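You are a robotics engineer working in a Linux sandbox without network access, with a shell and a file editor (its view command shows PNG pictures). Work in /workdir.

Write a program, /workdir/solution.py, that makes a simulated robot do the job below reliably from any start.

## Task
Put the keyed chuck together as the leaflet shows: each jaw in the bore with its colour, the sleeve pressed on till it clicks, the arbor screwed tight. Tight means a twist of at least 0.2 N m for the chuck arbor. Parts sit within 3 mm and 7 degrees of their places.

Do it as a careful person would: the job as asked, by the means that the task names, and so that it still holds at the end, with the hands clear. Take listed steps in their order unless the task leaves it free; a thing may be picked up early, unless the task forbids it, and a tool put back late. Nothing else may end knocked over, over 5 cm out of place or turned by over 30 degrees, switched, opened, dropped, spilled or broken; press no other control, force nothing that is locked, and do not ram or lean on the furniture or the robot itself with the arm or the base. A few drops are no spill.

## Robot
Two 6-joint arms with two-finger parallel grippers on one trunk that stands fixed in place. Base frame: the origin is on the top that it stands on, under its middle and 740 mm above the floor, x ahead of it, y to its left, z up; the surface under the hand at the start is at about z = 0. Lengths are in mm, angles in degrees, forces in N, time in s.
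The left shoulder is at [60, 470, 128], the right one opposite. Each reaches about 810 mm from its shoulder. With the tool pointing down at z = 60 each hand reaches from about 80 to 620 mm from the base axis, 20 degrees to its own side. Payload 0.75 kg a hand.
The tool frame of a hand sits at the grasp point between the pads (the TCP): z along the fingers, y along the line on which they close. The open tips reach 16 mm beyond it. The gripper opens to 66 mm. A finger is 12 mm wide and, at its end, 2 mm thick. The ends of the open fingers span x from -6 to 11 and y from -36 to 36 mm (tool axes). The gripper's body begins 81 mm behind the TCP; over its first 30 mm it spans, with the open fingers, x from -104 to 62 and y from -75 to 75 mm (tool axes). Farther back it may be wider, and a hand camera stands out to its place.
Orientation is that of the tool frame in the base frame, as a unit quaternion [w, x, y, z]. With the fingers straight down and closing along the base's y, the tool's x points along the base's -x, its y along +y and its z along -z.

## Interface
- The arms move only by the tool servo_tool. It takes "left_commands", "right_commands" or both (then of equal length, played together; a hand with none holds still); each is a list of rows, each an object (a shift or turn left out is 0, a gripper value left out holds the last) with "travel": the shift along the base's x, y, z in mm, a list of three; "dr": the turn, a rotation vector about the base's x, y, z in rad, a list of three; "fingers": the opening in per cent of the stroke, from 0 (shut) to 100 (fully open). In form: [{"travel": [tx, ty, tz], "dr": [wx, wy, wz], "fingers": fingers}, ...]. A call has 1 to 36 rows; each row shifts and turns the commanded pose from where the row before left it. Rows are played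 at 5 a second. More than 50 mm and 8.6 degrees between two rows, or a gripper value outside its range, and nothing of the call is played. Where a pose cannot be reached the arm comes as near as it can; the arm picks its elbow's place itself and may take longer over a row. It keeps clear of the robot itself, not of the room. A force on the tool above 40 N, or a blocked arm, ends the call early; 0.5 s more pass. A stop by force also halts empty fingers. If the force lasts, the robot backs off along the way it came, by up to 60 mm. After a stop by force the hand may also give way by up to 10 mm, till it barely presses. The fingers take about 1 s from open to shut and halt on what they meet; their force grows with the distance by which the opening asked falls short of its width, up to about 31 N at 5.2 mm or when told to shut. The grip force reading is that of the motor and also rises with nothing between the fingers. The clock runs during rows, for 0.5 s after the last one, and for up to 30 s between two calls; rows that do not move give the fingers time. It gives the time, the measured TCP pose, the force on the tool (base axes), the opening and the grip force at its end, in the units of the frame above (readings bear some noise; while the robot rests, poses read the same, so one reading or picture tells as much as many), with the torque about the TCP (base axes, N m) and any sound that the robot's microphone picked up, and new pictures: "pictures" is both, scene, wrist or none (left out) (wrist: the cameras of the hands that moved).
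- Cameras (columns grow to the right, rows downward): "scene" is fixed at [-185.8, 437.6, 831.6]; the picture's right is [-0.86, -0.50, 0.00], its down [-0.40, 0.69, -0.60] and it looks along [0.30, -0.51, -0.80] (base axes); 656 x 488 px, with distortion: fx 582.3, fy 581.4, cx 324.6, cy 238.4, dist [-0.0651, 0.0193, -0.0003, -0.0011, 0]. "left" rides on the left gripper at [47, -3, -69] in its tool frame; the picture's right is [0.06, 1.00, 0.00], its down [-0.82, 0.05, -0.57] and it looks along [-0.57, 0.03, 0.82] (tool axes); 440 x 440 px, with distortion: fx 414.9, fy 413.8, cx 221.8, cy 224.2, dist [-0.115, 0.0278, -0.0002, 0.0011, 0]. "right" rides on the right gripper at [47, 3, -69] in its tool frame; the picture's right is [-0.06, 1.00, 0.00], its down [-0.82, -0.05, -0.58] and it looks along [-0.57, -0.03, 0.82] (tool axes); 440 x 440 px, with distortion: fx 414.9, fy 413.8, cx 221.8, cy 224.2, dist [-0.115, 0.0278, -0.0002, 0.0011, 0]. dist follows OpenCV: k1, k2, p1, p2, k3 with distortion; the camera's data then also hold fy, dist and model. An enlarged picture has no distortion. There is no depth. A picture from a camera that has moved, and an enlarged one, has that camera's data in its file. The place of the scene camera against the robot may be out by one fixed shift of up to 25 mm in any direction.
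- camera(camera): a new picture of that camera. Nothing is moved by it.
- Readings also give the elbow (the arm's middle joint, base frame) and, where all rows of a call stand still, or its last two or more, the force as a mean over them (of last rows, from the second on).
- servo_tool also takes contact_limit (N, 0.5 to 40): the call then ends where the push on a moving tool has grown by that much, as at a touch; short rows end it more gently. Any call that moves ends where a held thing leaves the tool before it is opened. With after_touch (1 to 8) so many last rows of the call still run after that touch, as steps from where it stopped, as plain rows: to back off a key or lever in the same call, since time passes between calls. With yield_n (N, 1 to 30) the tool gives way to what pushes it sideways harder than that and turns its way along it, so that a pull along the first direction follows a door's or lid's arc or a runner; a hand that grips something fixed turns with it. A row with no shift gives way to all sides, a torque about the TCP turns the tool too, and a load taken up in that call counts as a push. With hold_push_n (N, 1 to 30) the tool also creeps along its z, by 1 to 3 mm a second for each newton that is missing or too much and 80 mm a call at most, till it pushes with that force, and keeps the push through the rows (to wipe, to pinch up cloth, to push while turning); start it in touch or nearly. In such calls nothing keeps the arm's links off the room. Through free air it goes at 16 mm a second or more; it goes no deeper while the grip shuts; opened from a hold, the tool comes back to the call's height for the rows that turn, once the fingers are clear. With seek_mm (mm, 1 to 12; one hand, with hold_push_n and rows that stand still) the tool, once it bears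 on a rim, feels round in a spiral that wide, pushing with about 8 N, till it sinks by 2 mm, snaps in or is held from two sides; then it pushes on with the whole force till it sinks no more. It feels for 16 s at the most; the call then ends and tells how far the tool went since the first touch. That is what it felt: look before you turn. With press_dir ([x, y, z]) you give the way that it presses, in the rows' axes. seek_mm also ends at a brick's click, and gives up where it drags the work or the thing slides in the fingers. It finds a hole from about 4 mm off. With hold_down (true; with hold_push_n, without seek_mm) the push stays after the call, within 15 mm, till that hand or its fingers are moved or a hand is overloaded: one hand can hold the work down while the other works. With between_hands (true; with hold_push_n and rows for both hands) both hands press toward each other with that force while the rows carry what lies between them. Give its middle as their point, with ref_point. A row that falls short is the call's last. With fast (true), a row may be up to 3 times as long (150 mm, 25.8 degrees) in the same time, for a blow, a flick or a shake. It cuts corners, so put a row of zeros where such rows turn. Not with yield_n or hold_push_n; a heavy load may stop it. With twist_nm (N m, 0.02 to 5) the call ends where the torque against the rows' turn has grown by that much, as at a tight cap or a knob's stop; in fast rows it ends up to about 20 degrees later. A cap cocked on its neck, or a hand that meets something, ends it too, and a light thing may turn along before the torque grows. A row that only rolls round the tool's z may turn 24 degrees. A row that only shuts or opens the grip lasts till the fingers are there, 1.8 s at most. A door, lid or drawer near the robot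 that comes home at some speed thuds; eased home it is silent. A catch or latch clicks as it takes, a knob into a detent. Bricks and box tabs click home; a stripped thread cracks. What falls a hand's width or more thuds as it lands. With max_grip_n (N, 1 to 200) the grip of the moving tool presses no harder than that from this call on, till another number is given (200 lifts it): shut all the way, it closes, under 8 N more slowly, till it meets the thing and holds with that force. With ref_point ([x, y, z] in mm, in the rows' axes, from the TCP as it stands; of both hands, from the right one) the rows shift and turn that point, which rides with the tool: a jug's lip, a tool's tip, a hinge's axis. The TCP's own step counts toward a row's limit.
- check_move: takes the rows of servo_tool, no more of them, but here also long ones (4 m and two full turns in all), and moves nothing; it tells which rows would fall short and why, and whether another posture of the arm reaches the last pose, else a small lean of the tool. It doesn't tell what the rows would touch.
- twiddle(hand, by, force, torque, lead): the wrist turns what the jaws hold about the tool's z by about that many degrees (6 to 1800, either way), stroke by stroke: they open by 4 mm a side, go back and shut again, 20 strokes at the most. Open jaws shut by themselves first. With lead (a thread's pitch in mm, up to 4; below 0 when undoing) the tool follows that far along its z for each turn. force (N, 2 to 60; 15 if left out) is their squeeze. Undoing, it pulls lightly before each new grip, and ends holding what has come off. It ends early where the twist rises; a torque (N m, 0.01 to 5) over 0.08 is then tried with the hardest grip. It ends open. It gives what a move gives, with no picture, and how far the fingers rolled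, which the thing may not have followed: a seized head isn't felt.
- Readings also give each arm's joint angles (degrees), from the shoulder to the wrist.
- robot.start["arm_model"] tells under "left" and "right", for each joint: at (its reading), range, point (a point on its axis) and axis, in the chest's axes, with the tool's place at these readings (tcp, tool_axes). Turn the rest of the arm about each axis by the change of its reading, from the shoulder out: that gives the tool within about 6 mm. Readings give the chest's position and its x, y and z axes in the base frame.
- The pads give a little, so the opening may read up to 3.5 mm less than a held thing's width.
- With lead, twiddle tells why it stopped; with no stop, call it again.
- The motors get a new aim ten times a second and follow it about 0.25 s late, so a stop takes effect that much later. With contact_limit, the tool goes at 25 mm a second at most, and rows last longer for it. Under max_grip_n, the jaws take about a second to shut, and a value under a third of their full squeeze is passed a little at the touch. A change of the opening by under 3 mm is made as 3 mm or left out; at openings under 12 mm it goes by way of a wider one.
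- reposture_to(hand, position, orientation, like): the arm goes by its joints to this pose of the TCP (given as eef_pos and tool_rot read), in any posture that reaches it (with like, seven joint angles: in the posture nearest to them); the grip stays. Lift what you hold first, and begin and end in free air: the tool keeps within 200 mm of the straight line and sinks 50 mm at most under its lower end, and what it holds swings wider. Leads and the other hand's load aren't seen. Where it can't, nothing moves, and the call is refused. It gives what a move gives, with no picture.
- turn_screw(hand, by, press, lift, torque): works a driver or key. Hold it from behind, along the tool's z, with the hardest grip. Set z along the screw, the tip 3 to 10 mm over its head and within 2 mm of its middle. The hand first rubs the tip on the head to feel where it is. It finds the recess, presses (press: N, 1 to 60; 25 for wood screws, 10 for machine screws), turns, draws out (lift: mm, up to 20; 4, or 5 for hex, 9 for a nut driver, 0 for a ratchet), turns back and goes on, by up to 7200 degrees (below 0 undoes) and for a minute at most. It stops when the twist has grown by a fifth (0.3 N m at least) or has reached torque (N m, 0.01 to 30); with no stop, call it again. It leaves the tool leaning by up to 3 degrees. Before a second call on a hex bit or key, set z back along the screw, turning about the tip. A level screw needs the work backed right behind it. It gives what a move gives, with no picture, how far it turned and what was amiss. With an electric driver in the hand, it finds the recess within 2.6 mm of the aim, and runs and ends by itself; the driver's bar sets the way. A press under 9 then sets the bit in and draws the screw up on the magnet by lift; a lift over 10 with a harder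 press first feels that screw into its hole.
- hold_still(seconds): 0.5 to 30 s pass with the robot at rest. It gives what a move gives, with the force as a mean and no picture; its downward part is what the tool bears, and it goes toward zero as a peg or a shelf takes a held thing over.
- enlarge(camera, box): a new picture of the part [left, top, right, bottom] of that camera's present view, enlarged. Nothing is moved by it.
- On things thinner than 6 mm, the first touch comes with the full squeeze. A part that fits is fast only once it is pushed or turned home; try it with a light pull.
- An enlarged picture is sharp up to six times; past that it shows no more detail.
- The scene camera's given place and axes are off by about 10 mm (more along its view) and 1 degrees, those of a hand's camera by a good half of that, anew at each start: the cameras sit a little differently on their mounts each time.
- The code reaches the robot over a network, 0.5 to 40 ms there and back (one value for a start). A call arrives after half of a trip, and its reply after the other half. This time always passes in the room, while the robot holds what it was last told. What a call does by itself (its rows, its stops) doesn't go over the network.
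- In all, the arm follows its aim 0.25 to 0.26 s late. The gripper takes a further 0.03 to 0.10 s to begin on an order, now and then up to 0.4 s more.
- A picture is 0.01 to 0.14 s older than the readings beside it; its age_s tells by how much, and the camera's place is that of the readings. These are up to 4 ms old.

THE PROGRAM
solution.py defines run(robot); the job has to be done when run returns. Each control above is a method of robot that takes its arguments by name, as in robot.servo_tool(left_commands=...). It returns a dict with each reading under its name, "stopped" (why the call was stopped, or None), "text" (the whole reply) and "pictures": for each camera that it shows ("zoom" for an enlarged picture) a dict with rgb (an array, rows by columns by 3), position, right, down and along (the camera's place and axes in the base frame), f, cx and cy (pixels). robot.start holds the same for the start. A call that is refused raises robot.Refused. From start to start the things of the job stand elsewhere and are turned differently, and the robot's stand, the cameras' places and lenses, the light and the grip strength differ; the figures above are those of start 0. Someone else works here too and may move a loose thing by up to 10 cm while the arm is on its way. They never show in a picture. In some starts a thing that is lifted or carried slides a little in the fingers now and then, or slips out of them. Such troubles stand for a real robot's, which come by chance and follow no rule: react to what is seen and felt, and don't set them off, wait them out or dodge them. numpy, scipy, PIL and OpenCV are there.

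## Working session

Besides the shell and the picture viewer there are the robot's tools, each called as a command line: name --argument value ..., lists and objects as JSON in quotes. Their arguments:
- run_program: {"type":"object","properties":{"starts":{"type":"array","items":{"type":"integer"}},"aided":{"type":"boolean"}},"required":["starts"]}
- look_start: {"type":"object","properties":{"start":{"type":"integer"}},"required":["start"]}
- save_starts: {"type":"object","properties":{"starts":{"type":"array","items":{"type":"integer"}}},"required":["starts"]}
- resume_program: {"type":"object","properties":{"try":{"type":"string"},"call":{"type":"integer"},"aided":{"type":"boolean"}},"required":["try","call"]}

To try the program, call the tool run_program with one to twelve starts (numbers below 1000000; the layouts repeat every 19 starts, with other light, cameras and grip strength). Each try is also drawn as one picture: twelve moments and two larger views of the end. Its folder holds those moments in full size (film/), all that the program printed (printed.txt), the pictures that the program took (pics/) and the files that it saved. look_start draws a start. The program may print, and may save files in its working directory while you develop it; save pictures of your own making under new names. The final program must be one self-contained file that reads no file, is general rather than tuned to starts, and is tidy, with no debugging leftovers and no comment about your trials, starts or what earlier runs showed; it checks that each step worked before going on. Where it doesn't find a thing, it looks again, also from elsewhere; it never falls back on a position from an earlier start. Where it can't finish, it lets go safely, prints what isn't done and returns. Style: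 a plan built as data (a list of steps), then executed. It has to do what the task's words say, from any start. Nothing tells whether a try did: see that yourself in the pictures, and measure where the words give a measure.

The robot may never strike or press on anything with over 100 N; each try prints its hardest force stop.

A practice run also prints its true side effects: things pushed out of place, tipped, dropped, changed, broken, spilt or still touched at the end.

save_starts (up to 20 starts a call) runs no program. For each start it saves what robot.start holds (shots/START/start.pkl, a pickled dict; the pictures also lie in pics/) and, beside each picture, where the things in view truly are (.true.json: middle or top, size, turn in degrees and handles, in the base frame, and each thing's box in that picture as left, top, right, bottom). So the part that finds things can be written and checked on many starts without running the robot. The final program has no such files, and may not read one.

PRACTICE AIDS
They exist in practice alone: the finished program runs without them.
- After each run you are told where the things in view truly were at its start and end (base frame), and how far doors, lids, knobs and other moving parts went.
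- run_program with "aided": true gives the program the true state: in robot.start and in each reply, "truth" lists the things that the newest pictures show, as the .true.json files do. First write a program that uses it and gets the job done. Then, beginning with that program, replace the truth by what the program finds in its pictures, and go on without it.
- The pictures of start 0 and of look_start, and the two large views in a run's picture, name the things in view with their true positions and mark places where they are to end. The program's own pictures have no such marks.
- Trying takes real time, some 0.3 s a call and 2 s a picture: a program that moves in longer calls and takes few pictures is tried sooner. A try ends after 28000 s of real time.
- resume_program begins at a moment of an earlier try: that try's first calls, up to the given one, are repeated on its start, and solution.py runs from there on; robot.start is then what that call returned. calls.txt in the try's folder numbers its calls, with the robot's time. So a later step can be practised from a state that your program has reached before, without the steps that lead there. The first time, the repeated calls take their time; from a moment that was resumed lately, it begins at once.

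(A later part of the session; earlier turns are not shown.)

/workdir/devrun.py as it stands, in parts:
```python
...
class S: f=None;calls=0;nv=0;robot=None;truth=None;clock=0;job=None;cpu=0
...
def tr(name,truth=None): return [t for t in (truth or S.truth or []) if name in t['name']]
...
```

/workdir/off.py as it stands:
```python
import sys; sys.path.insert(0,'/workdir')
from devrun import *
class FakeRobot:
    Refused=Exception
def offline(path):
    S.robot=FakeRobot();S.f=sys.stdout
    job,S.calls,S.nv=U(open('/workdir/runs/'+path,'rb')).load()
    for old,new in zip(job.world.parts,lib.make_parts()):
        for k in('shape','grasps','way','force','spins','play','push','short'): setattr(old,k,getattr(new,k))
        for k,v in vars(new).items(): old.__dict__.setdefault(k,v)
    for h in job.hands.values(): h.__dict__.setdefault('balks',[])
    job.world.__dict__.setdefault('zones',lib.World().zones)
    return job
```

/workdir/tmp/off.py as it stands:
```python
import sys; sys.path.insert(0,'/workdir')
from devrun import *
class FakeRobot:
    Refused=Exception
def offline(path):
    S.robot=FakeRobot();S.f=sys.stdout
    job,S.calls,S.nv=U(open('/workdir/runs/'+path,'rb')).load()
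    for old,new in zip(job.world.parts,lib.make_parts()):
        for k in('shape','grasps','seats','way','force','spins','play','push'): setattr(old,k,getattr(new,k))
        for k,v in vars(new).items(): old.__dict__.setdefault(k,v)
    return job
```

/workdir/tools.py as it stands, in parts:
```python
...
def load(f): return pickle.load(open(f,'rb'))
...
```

View /workdir/tmp/a.png

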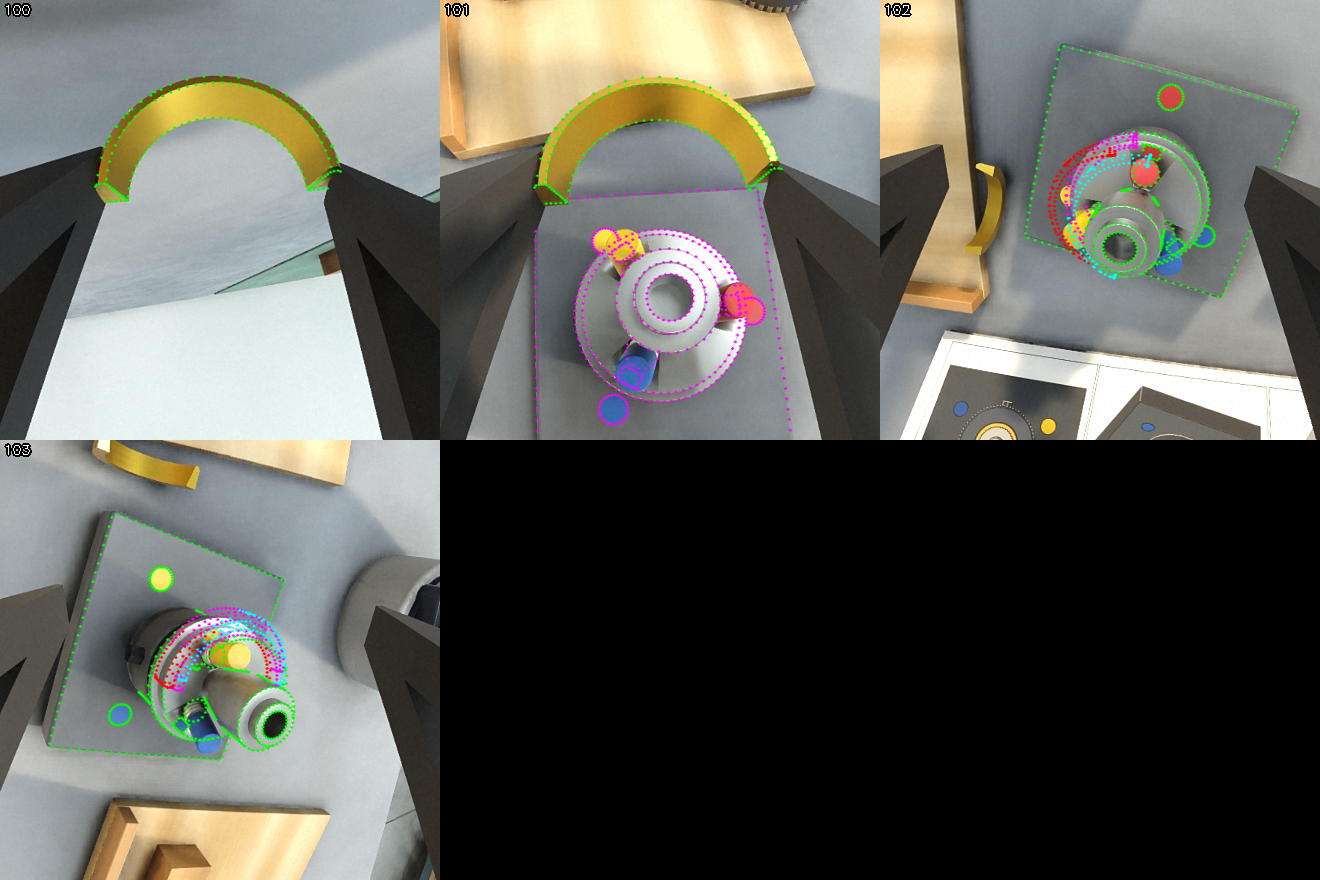

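```bash
cd /workdir; for r in 98 105; do echo == $r; awk '/STEP red jaw/{f=1} /STEP first nut/{f=0} f' runs/067_start$r/out.txt | grep "DROP\|TROUBLE\|MOVE\|found\|squeezed\|fit pick\|NEWHOLD\|slide_in\|\] scan" | cut -c1-165 | head -$([ $r = 98 ] && echo 58 || echo 18); done
```

```text
== 98
[78 223s]    found JAW 0.77 [172. 287.  36.] t0;
[78 223s]    MOVE 7.3 left [173.  282.   65.8] lean45@-80 y10 w 9 rest None from [172.1 287.2   9. ] t0@74 x-0
[81 231s]    fit pick JAW v[36] sh0.83 p0.95 n103 d[ 0.5 -0.1  0.3] r[-0.3 -0.   0. ]
[85 238s]    squeezed 8.20 33.10 [173.7 281.8  65.4] lean45@-80 y10 q [ 66.  14. 118.  -8.  93.  -7.]
[88 245s] DROP red jaw 8 [131.6, 138.7, 150.2]
[88 245s] TROUBLE the left arm was stopped: injected drop
[90 246s] scan left    cpu111
[114 275s]    found JAW 0.37 [ 94. 211.  14.] t91; 0.24 [ 61. 212.   3.] t87; 0.22 [ 62. 188.  15.] t93;
[114 275s]    found JAW 0.57 [ 96. 209.  21.] t104; 0.40 [292. 240.   6.] t90; 0.29 [216. 241.  13.] t87;
[119 312s]    found JAW 0.42 [ 95. 208.  20.] t105;
[119 312s]    found JAW 0.37 [ 96. 207.  15.] t93;
[123 322s]    found JAW 0.27 [291. 241.   5.] t91;
[123 322s]    found JAW 0.28 [290. 232.  20.] t90; 0.21 [290. 245.  22.] t93;
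[127 331s]    found JAW 0.18 [124. 192.  32.] t4;
[127 331s]    found JAW 0.19 [139. 172.  40.] t5; 0.18 [123. 192.  33.] t1;
[127 331s] scan left    cpu148
[143 353s]    found JAW 0.35 [ 97. 206.  14.] t90; 0.21 [ 62. 186.  16.] t100; 0.14 [ 95. 184.  22.] t109;
[147 368s]    found JAW 0.10 [136. 241.  38.] t6;
[147 368s]    found JAW 0.29 [176. 244.  10.] t96; 0.20 [158. 217.  15.] t114;
[147 368s] scan right    cpu158
[172 402s]    found JAW 0.25 [ 261. -118.   16.] t91; 0.25 [  77. -323.   12.] t70; 0.15 [ 116. -381.   17.] t73;
[172 402s]    found JAW 0.33 [ 257. -126.    9.] t97; 0.28 [  60. -319.    9.] t68; 0.27 [260. -91.   8.] t96;
[172 402s] TROUBLE the red jaw was not found on the table
[178 438s] TROUBLE the red jaw is not on the chuck
[180 440s] scan left    cpu188
[197 466s]    found JAW 0.31 [ 97. 204.  19.] t108; 0.21 [ 62. 187.  15.] t98; 0.15 [ 90. 182.   5.] t76;
[201 480s]    found JAW 0.09 [136. 242.  37.] t8;
[201 480s]    found JAW 0.35 [174. 243.  14.] t100; 0.21 [159. 218.  15.] t115;
[201 480s] scan left    cpu198
[225 512s]    found JAW 0.54 [ 95. 208.  20.] t104; 0.28 [ 62. 213.   3.] t87; 0.19 [ 62. 187.  16.] t97;
[229 527s]    found JAW 0.51 [ 96. 209.  21.] t103;
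[229 527s]    found JAW 0.41 [ 97. 207.  18.] t99; 0.23 [ 75. 215.   4.] t89;
[229 527s]    MOVE 41.4 left [ 93.8 207.8  33.2] lean17@31 y121 w 10 rest [246.5 356.6   4.3] t90@60 x-120 from [118.3 222.4  25.7] t103@-149 x-150
[232 551s]    fit pick JAW v[104] sh0.60 p0.75 n132 d[-0.   0.1 -0.4] r[ 0.1 -0.1 -0. ]
[236 558s]    squeezed 8.20 33.60 [ 94.7 208.1  32.3] lean16@31 y121 q [ 69.  -5. 139.  24.  46.  88.]
[244 577s]    slide_in True [-0.2  0.1 -0.7] 0.2deg
[251 587s]    found JAW 0.57 [260. 381.   5.] t89;
[251 587s]    found JAW 0.57 [260. 381.   5.] t89;
[251 587s]    MOVE 25.4 left [273.3 404.8  17.3] lean36@61 y-29 w 9 rest [171.2 286.4   9. ] t0@0 x-107 from [246.8 357.7   4.1] t89@61 x-46
[254 610s]    fit pick JAW v[109] sh0.76 p0.99 n142 d[ 0.5 -1.5  0. ] r[ 0.2 -0.1  0.1]
[257 615s]    squeezed 8.20 33.00 [274.2 403.4  17.6] lean36@61 y-29 q [  -9.    6.  137.   34.   65. -146.]
[268 639s]    slide_in True [-1.2 -0.2 -0.8] 0.4deg
[275 651s]    found JAW 0.72 [171. 287.  37.] t0;
[275 651s]    MOVE 9.4 left [176.5 285.8  65.8] lean45@-17 y-107 w 9 rest None from [171.4 287.4   9. ] t0@77 x33
[279 664s]    fit pick JAW v[114] sh0.61 p0.74 n106 d[-0.5 -0.6  1.1] r[0.1 0.7 0. ]
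[282 670s]    squeezed 8.20 33.40 [176.  285.1  66.2] lean46@-17 y-107 q [  41.   11.  122.   20.   91. -160.]
[284 672s]    NEWHOLD 3.67 1.26
[296 695s]    slide_in True [-1.7  0.2 -0.2] 0.3deg
[308 716s]    found JAW 0.69 [156. 234.  37.] t1;
[308 716s]    MOVE 3.1 left [154.4 238.6  66. ] lean15@110 y20 w 9 rest None from [156.1 233.9   9. ] t0@-73 x0
[311 726s]    fit pick JAW v[124] sh0.79 p0.99 n104 d[ 0.1  0.3 -0.1] r[ 0.6 -0.1  0. ]
[315 732s]    squeezed 8.20 33.00 [154.5 238.6  64.9] lean14@112 y20 q [ 67. -20. 145.   1.  41.   2.]
[318 740s] DROP yellow jaw 11 [166.5, 48.6, 164.4]
[318 740s] TROUBLE the left arm was stopped: injected drop
[320 742s] scan left    cpu276
[336 765s]    found JAW 0.35 [257.  43.   8.] t102; 0.22 [253.   5.  12.] t117; 0.14 [240.  25.   3.] t89;
[336 765s]    found JAW 0.56 [260.  43.  13.] t110; 0.42 [258.   6.  17.] t119; 0.33 [266. -61.  18.] t92;
[341 796s]    found JAW 0.43 [260.  43.  12.] t108;
== 105
[79 215s]    found JAW 0.73 [200. 208.  37.] t0;
[79 215s]    MOVE 8.2 left [202.9 205.1  66.5] lean37@-48 y42 w 9 rest None from [200.1 208.2   9. ] t0@135 x-98
[82 226s]    fit pick JAW v[36] sh0.77 p0.86 n102 d[ 0.5 -0.3  0. ] r[-0.1 -0.2  0. ]
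[85 231s]    squeezed 8.00 32.70 [203.3 204.3  66.3] lean37@-48 y42 q [ 59.  23. 100.   1.  94.   6.]
[88 240s] DROP red jaw 16 [204.8, -60.1, 153.6]
[88 240s] TROUBLE the left arm was stopped: injected drop
[90 241s] scan left    cpu83
[106 262s]    found JAW 0.20 [  43. -157.   15.] t88; 0.18 [244. 117.  14.] t88; 0.14 [200. -67.   9.] t62;
[106 262s]    found JAW 0.50 [174. -64.  33.] t6; 0.33 [307. 126.   7.] t100; 0.28 [224.  18.  15.] t92;
[111 290s]    found JAW 0.34 [173. -63.  34.] t9;
[111 290s]    found JAW 0.16 [181. -47.  22.] t98; 0.13 [192. -74.  19.] t101;
[115 301s]    found JAW 0.11 [191.  85.  35.] t4;
[115 301s]    found JAW 0.17 [197. 111.  17.] t96; 0.12 [174.  88.   5.] t87;
[115 301s] scan right    cpu111
[140 337s]    found JAW 0.26 [289. -65.  20.] t123; 0.25 [296. -69.   7.] t101; 0.22 [276. -49.  15.] t118;
[140 337s]    found JAW 0.25 [296. -69.   7.] t101; 0.24 [315. -57.  22.] t100; 0.22 [276. -49.  15.] t118;
[140 337s] scan left    cpu136
[165 392s]    found JAW 0.29 [306. 201.  13.] t91; 0.19 [116. 384.   4.] t79; 0.16 [128. 386.  20.] t89;
```

```bash
cd /workdir; for r in 98 105 104; do echo == $r; awk '/STEP red jaw/{f=1} /STEP first nut/{f=0} f' runs/067_start$r/out.txt | grep "DROP\|TROUBLE\|MOVE\|squeezed\|fit pick\|NEWHOLD\|slide_in\|ASTRAY" | cut -c1-175 | tail -n +$([ $r = 98 ] && echo 29 || echo 5) | head -$([ $r = 105 ] && echo 12 || echo 42); done; python - <<'E'
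import sys; sys.path.insert(0,'/workdir')
from off import *
import glob
last=None
for f in sorted(glob.glob('runs/067_start98/v*.pkl')):
    v=load(f);S.truth=v['truth'];t=tr('leaflet')
    if t and (last is None or norm(np.array(t[0]['centre'])-last)>.9): print(f,v['call'],t[0]['centre']);last=np.array(t[0]['centre'])
E
```

```text
== 98
[344 807s]    fit pick JAW v[136] sh0.61 p0.86 n99 d[-0.3  0.2  0.9] r[ 0.1 -0.   0.1]
[353 821s]    squeezed 7.40 32.80 [254.6  27.7  20.7] lean40@129 y16 q [ 71.  19. 117. -70.  16.  61.]
[354 822s] TROUBLE the left arm was stopped: stopped in row 4 (left hand): the held thing left the tool; the commanded pose is now the measured one
[377 877s]    MOVE 27.4 left [252.7  54.6  23.8] lean10@-171 y35 w 10 rest [236.6 366.5   4.3] t90@30 x-150 from [251.5  68.5   9.7] t89@-75 x118
[380 912s]    fit pick JAW v[147] sh0.65 p0.85 n110 d[-1.3  1.6 -1.3] r[0.4 0.1 0.2]
[384 919s]    squeezed 0.00 25.60 [250.5  54.8  25.2] lean10@-170 y36 q [ 69.  27.  92. -10.  61.  23.]
[386 922s] TROUBLE the fingers did not close properly on the yellow jaw
[393 933s]    MOVE 28.7 left [253.6  48.4  26.1] lean5@-160 y-130 w 10 rest [236.6 366.5   4.3] t90@30 x-150 from [245.1  62.7  15.2] t103@-59 x-60
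[397 973s]    fit pick JAW v[150] sh0.26 p0.98 n93 d[ 2.6  2.9 -0.4] r[-0.   0.  -0.2]
[397 973s] TROUBLE the yellow jaw is no longer where it was
[424 1039s]    MOVE 31.7 left [254.2  53.4  17.8] lean10@-172 y1 w 10 rest [236.6 366.5   4.3] t90@30 x-150 from [251.6  66.9   3.5] t88@-69 x123
[424 1039s]    MOVE 31.7 left [254.2  53.4  17.8] lean10@-172 y1 w 10 rest [236.6 366.5   4.3] t90@30 x-150 from [251.6  66.9   3.5] t88@-69 x123
[427 1076s]    fit pick JAW v[163] sh0.50 p0.93 n108 d[ 0.  -0.2 -0.6] r[ 0.4  0.2 -0.2]
[437 1090s]    squeezed 8.20 33.20 [254.2  53.2  18.5] lean10@-173 y1 q [ 69.  27.  93. -11.  59. -11.]
[445 1107s]    slide_in True [-0.2  1.4 -0.5] 0.6deg
[452 1119s]    MOVE 18.3 left [289.4 380.4  17.1] lean47@11 y-79 w 9 rest None from [236.2 370.1   6.6] t92@11 x11
[456 1154s]    fit pick JAW v[168] sh0.70 p0.93 n132 d[-0.1 -0.4  0.4] r[ 0.3 -1.4 -0.3]
[459 1160s]    squeezed 8.20 33.40 [288.7 379.1  18.2] lean46@10 y-80 q [   9.   23.  115.   17.   88. -164.]
[472 1189s]    slide_in True [-1.4  0.  -1.7] 0.2deg
[480 1202s]    ASTRAY yellow jaw 1.24 1.14 [-4.5 -4.1 29.5] t15@-152 x-150 true [-10.7  -5.9  56. ] y-12 t15
[484 1209s]    MOVE 4.9 left [140.7 186.3  66. ] lean15@83 y-7 w 9 rest None from [140.1 181.3   9. ] t0@-85 x-107
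[487 1219s]    fit pick JAW v[178] sh0.85 p0.85 n104 d[0.4 0.5 0.2] r[ 0.7 -0.3 -0. ]
[492 1227s]    squeezed 8.20 33.20 [140.8 186.2  66.7] lean14@83 y-7 q [ 69. -10. 136.  11.  43. -30.]
[495 1232s] DROP blue jaw 2 [114.4, 75.9, 127.5]
[495 1232s] TROUBLE the left arm was stopped: injected drop
[518 1272s]    MOVE 30.9 left [ 96.3 110.1  18.6] lean20@20 y83 w 10 rest [236.6 366.5   4.3] t90@30 x-150 from [121.8  94.3   4.6] t90@153 x-156
[518 1272s]    MOVE 30.9 left [ 96.3 110.1  18.6] lean20@20 y83 w 10 rest [236.6 366.5   4.3] t90@30 x-150 from [121.8  94.3   4.6] t90@153 x-156
[521 1300s]    fit pick JAW v[190] sh0.55 p0.99 n131 d[ 0.2  0.4 -0.3] r[0.  0.1 0.2]
[529 1312s]    squeezed 7.80 33.20 [ 96.4 110.2  18.8] lean21@20 y84 q [ 72.  14. 118.  28.  52.  49.]
[537 1330s]    slide_in True [-1.4  0.4 -0.9] 0.3deg
[544 1342s]    MOVE 10.6 left [278.8 399.9  17.1] lean37@50 y-40 w 9 rest None from [244.1 358.4   4.3] t89@50 x-143
[547 1352s]    fit pick JAW v[195] sh0.79 p0.98 n142 d[ 0.1 -0.2  0.7] r[-1.3  1.1 -0.3]
[550 1357s]    squeezed 8.20 33.00 [278.8 400.2  17.7] lean38@50 y-40 q [  -6.   10.  132.   30.   71. -151.]
[563 1387s]    slide_in True [-0.6 -1.4  0.4] 0.4deg
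[571 1400s]    ASTRAY blue jaw 1.02 0.63 [ 6.4 -2.8 30. ] t13@-32 x-30 true [11.2 -6.6 56. ] y-78 t14
== 105
[88 240s] TROUBLE the left arm was stopped: injected drop
[177 446s] TROUBLE the red jaw was not found on the table
[183 459s] TROUBLE the red jaw is not on the chuck
[205 511s]    MOVE 28.0 right [297.1 -46.8  18.7] lean16@-112 y157 w 10 rest [ 290.  -243.     4.3] t90@-90 x90 from [299.8  -0.4   5. ] t91@-93 x-57
[209 551s]    fit pick JAW v[92] sh0.66 p0.99 n140 d[ 1.1 -1.   0.4] r[ 0.5 -0.   0.4]
[217 563s]    squeezed 8.00 32.70 [299.1 -46.8  19.7] lean17@-110 y157 q [60. 25. 98.  5. 39. -8.]
[227 579s]    slide_in True [-1.   0.9 -0.7] 0.2deg
[234 589s]    MOVE 12.4 right [ 289.5 -297.8   16.4] lean38@-110 y160 w 9 rest None from [ 307.7 -246.7    4.4] t90@-110 x-53
[237 599s]    fit pick JAW v[97] sh0.78 p0.98 n135 d[-0.   1.3  1.5] r[ 0.1 -0.   0.1]
[241 606s]    squeezed 8.00 33.00 [ 290.3 -295.    17.1] lean38@-109 y161 q [  19.   -3.  151.   78.   29. -119.]
[253 632s]    slide_in True [-1.   1.2  1.3] 0.4deg
[261 644s]    ASTRAY red jaw 0.65 1.37 [-0.7  5.8 30.1] t15@88 x90 true [-0.2 12.4 56. ] y82 t15
== 104
[90 231s] TROUBLE the left arm was stopped: injected drop
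[115 274s]    MOVE 29.0 left [254.8  66.7  18.7] lean15@-128 y142 w 10 rest [146.6 366.5   4.3] t90@30 x-150 from [269.1 110.6   4.2] t90@-108 x9
[118 310s]    fit pick JAW v[49] sh0.63 p0.99 n145 d[ 0.9 -0.1  0.5] r[-0.   0.  -0.6]
[122 316s]    squeezed 8.10 29.90 [255.8  65.9  18.8] lean15@-128 y141 q [ 70.  31.  87. -14.  68. 128.]
[131 338s]    slide_in True [-0.3  1.1 -1.7] 0.1deg
[138 351s]    MOVE 13.6 left [194.3 389.3  17.1] lean31@10 y-80 w 9 rest None from [142.4 379.8   5. ] t91@10 x-17
[143 361s]    fit pick JAW v[54] sh0.67 p0.99 n145 d[-0.3  0.8  0.9] r[-0.1  0.3 -0.9]
[146 366s]    squeezed 8.10 29.80 [194.8 389.   17.6] lean31@10 y-81 q [  16.   -0.  143.   13.   65. -163.]
[151 380s] TROUBLE the red jaw cannot be fitted as it is held
[161 399s]    slide_in True [-0.9 -0.8 -0.4] 0.2deg
[169 411s]    MOVE 1.2 left [179.6 294.9  66.9] lean7@156 y-114 w 9 rest None from [180.8 294.4   9. ] t0@-21 x46
[172 423s]    fit pick JAW v[60] sh0.82 p0.89 n105 d[-1.1  0.3  1.4] r[-0.3  0.  -0. ]
[175 428s]    squeezed 8.10 30.00 [179.4 294.4  68.2] lean8@155 y-114 q [  61.  -24.  146.   -6.   49. -138.]
[188 458s]    slide_in True [ 0.3 -0.   0.4] 0.1deg
[196 471s]    ASTRAY red jaw 0.63 0.34 [-0.1  6.4 30. ] t14@89 x90 true [ 0.1 12.5 56. ] y-144 t14
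[200 480s]    MOVE 9.8 left [178.1 246.2  65.1] lean52@67 y157 w 9 rest None from [175.6 240.3   9. ] t0@-32 x-93
[203 488s]    fit pick JAW v[70] sh0.80 p0.71 n103 d[-0.1  0.9  0.1] r[ 0.4 -0.5 -0. ]
[206 493s]    squeezed 8.10 29.80 [177.7 247.2  65.6] lean52@67 y157 q [ 24.  -7. 152.  66.  58.  42.]
[209 500s] DROP yellow jaw 2 [149.2, 183.0, 125.2]
[209 500s] TROUBLE the left arm was stopped: injected drop
[240 547s]    MOVE 9.8 left [180.  245.5  65.1] lean53@45 y135 w 9 rest None from [175.5 240.9   9. ] t0@8 x-95
[243 556s]    fit pick JAW v[86] sh0.82 p0.69 n104 d[0.  0.  0.1] r[-1. -1.  0.]
[247 562s]    squeezed 8.10 30.30 [178.9 246.   65.1] lean53@46 y135 q [ 26.   3. 141.  53.  69.  36.]
[263 590s]    slide_in True [ 0.4  0.3 -3.5] 0.3deg
[271 602s]    ASTRAY yellow jaw 0.59 2.08 [-4.8 -2.7 30.4] t16@-150 x-150 true [-11.5  -6.2  56. ] y-97 t16
[275 611s]    MOVE 9.0 left [177.4 177.7  66.5] lean45@-51 y39 w 9 rest None from [171.3 185.1   9. ] t0@-39 x-1
[278 619s]    fit pick JAW v[96] sh0.81 p0.79 n106 d[-0.6  0.4  0.4] r[-0.4 -0.5  0. ]
[282 626s]    squeezed 8.10 30.00 [176.3 178.5  68. ] lean44@-51 y39 q [ 63.  28.  94.   8. 100.  12.]
[285 633s] DROP blue jaw 10 [148.4, 13.3, 131.2]
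[285 633s] TROUBLE the left arm was stopped: injected drop
[310 687s]    MOVE 34.6 right [192.  -76.4  24. ] lean24@61 y-136 w 10 rest [ 146.6 -316.5    4.3] t90@-30 x150 from [204.8 -88.3  14.2] t101@161 x166
[310 687s]    MOVE 34.6 right [192.  -76.4  24. ] lean24@61 y-136 w 10 rest [ 146.6 -316.5    4.3] t90@-30 x150 from [204.8 -88.3  14.2] t101@161 x166
[314 728s]    fit pick JAW v[109] sh0.47 p0.85 n134 d[0.4 0.9 0.4] r[ 0.3  0.4 -0.7]
[321 739s]    squeezed 0.00 21.30 [192.  -75.1  24.3] lean24@58 y-137 q [ 69.  36.  79.   6.  88. -66.]
[323 742s] TROUBLE the fingers did not close properly on the blue jaw
[330 760s]    MOVE 34.6 right [178.1 -72.8  19.1] lean26@47 y43 w 10 rest [ 146.6 -316.5    4.3] t90@-30 x150 from [204.  -91.    9.5] t95@158 x172
[330 760s]    MOVE 34.6 right [178.1 -72.8  19.1] lean26@47 y43 w 10 rest [ 146.6 -316.5    4.3] t90@-30 x150 from [204.  -91.    9.5] t95@158 x172
[334 800s]    fit pick JAW v[112] sh0.64 p0.98 n132 d[0.3 0.9 0.6] r[ 0.2  0.5 -0. ]
[344 814s]    squeezed 0.00 23.30 [178.2 -71.8  23.8] lean26@44 y43 q [ 67.  35.  81.  12.  87. 112.]
[346 818s] TROUBLE the fingers did not close properly on the blue jaw
[353 833s]    MOVE 38.7 right [160.1 -75.6  18.3] lean10@69 y87 w 10 rest [ 143.  -330.     4.3] t90@-0 x180 from [201.5 -96.    4.7] t90@157 x-125
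[353 833s]    MOVE 38.7 right [160.1 -75.6  18.3] lean10@69 y87 w 10 rest [ 143.  -330.     4.3] t90@-0 x180 from [201.5 -96.    4.7] t90@157 x-125
runs/067_start98/v001.pkl 4 [367.0, 51.0, 133.0]
runs/067_start98/v137.pkl 358 [370.0, 49.0, 133.0]
runs/067_start98/v148.pkl 391 [375.0, 49.0, 133.0]
```

```bash
cd /workdir && wc -l src/*.py && ls
```

```text
    93 src/a_base.py
   244 src/b_shapes.py
   284 src/c_vision.py
   158 src/d_model.py
   137 src/e_find.py
   216 src/f_hand.py
   469 src/g_world.py
   714 src/h_job.py
  2315 total
__pycache__
an1.py
an10.py
an11.py
an12.py
an13.py
an14.py
an15.py
an16.py
an17.py
an18.py
an19.py
an2.py
an20.py
an21.py
an22.py
an23.py
an24.py
an24b.py
an25.py
an25b.py
an26.py
an27.py
an28.py
an29.py
an3.py
an30.py
an31.py
an32.py
an33.py
an34.py
an35.py
an36.py
an37.py
an38.py
an39.py
an4.py
an40.py
an41.py
an42.py
an43.py
an44.py
an45.py
an46.py
an47.py
an48.py
an49.py
an5.py
an50.py
an51.py
an52.py
an53.py
an54.py
an55.py
an56.py
an57.py
an58.py
an59.py
an6.py
an60.py
an61.py
an62.py
an63.py
an64.py
an65.py
an66.py
an67.py
an68.py
an69.py
an7.py
an8.py
an9.py
build.py
dev.py
devrun.py
drops.py
e1.py
ed.py
full.py
geo1.py
geo2.py
geo3.py
geo4.py
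geo5.py
geo6.py
held.py
lib.py
mont.py
n
nutdata.py
o
off.py
pics
plan19.py
pp
rescan.py
runs
s
sends.py
shots
show.py
solution.py
src
start0
survey.py
t.py
t2.py
t3.py
tmp
tools.py
```

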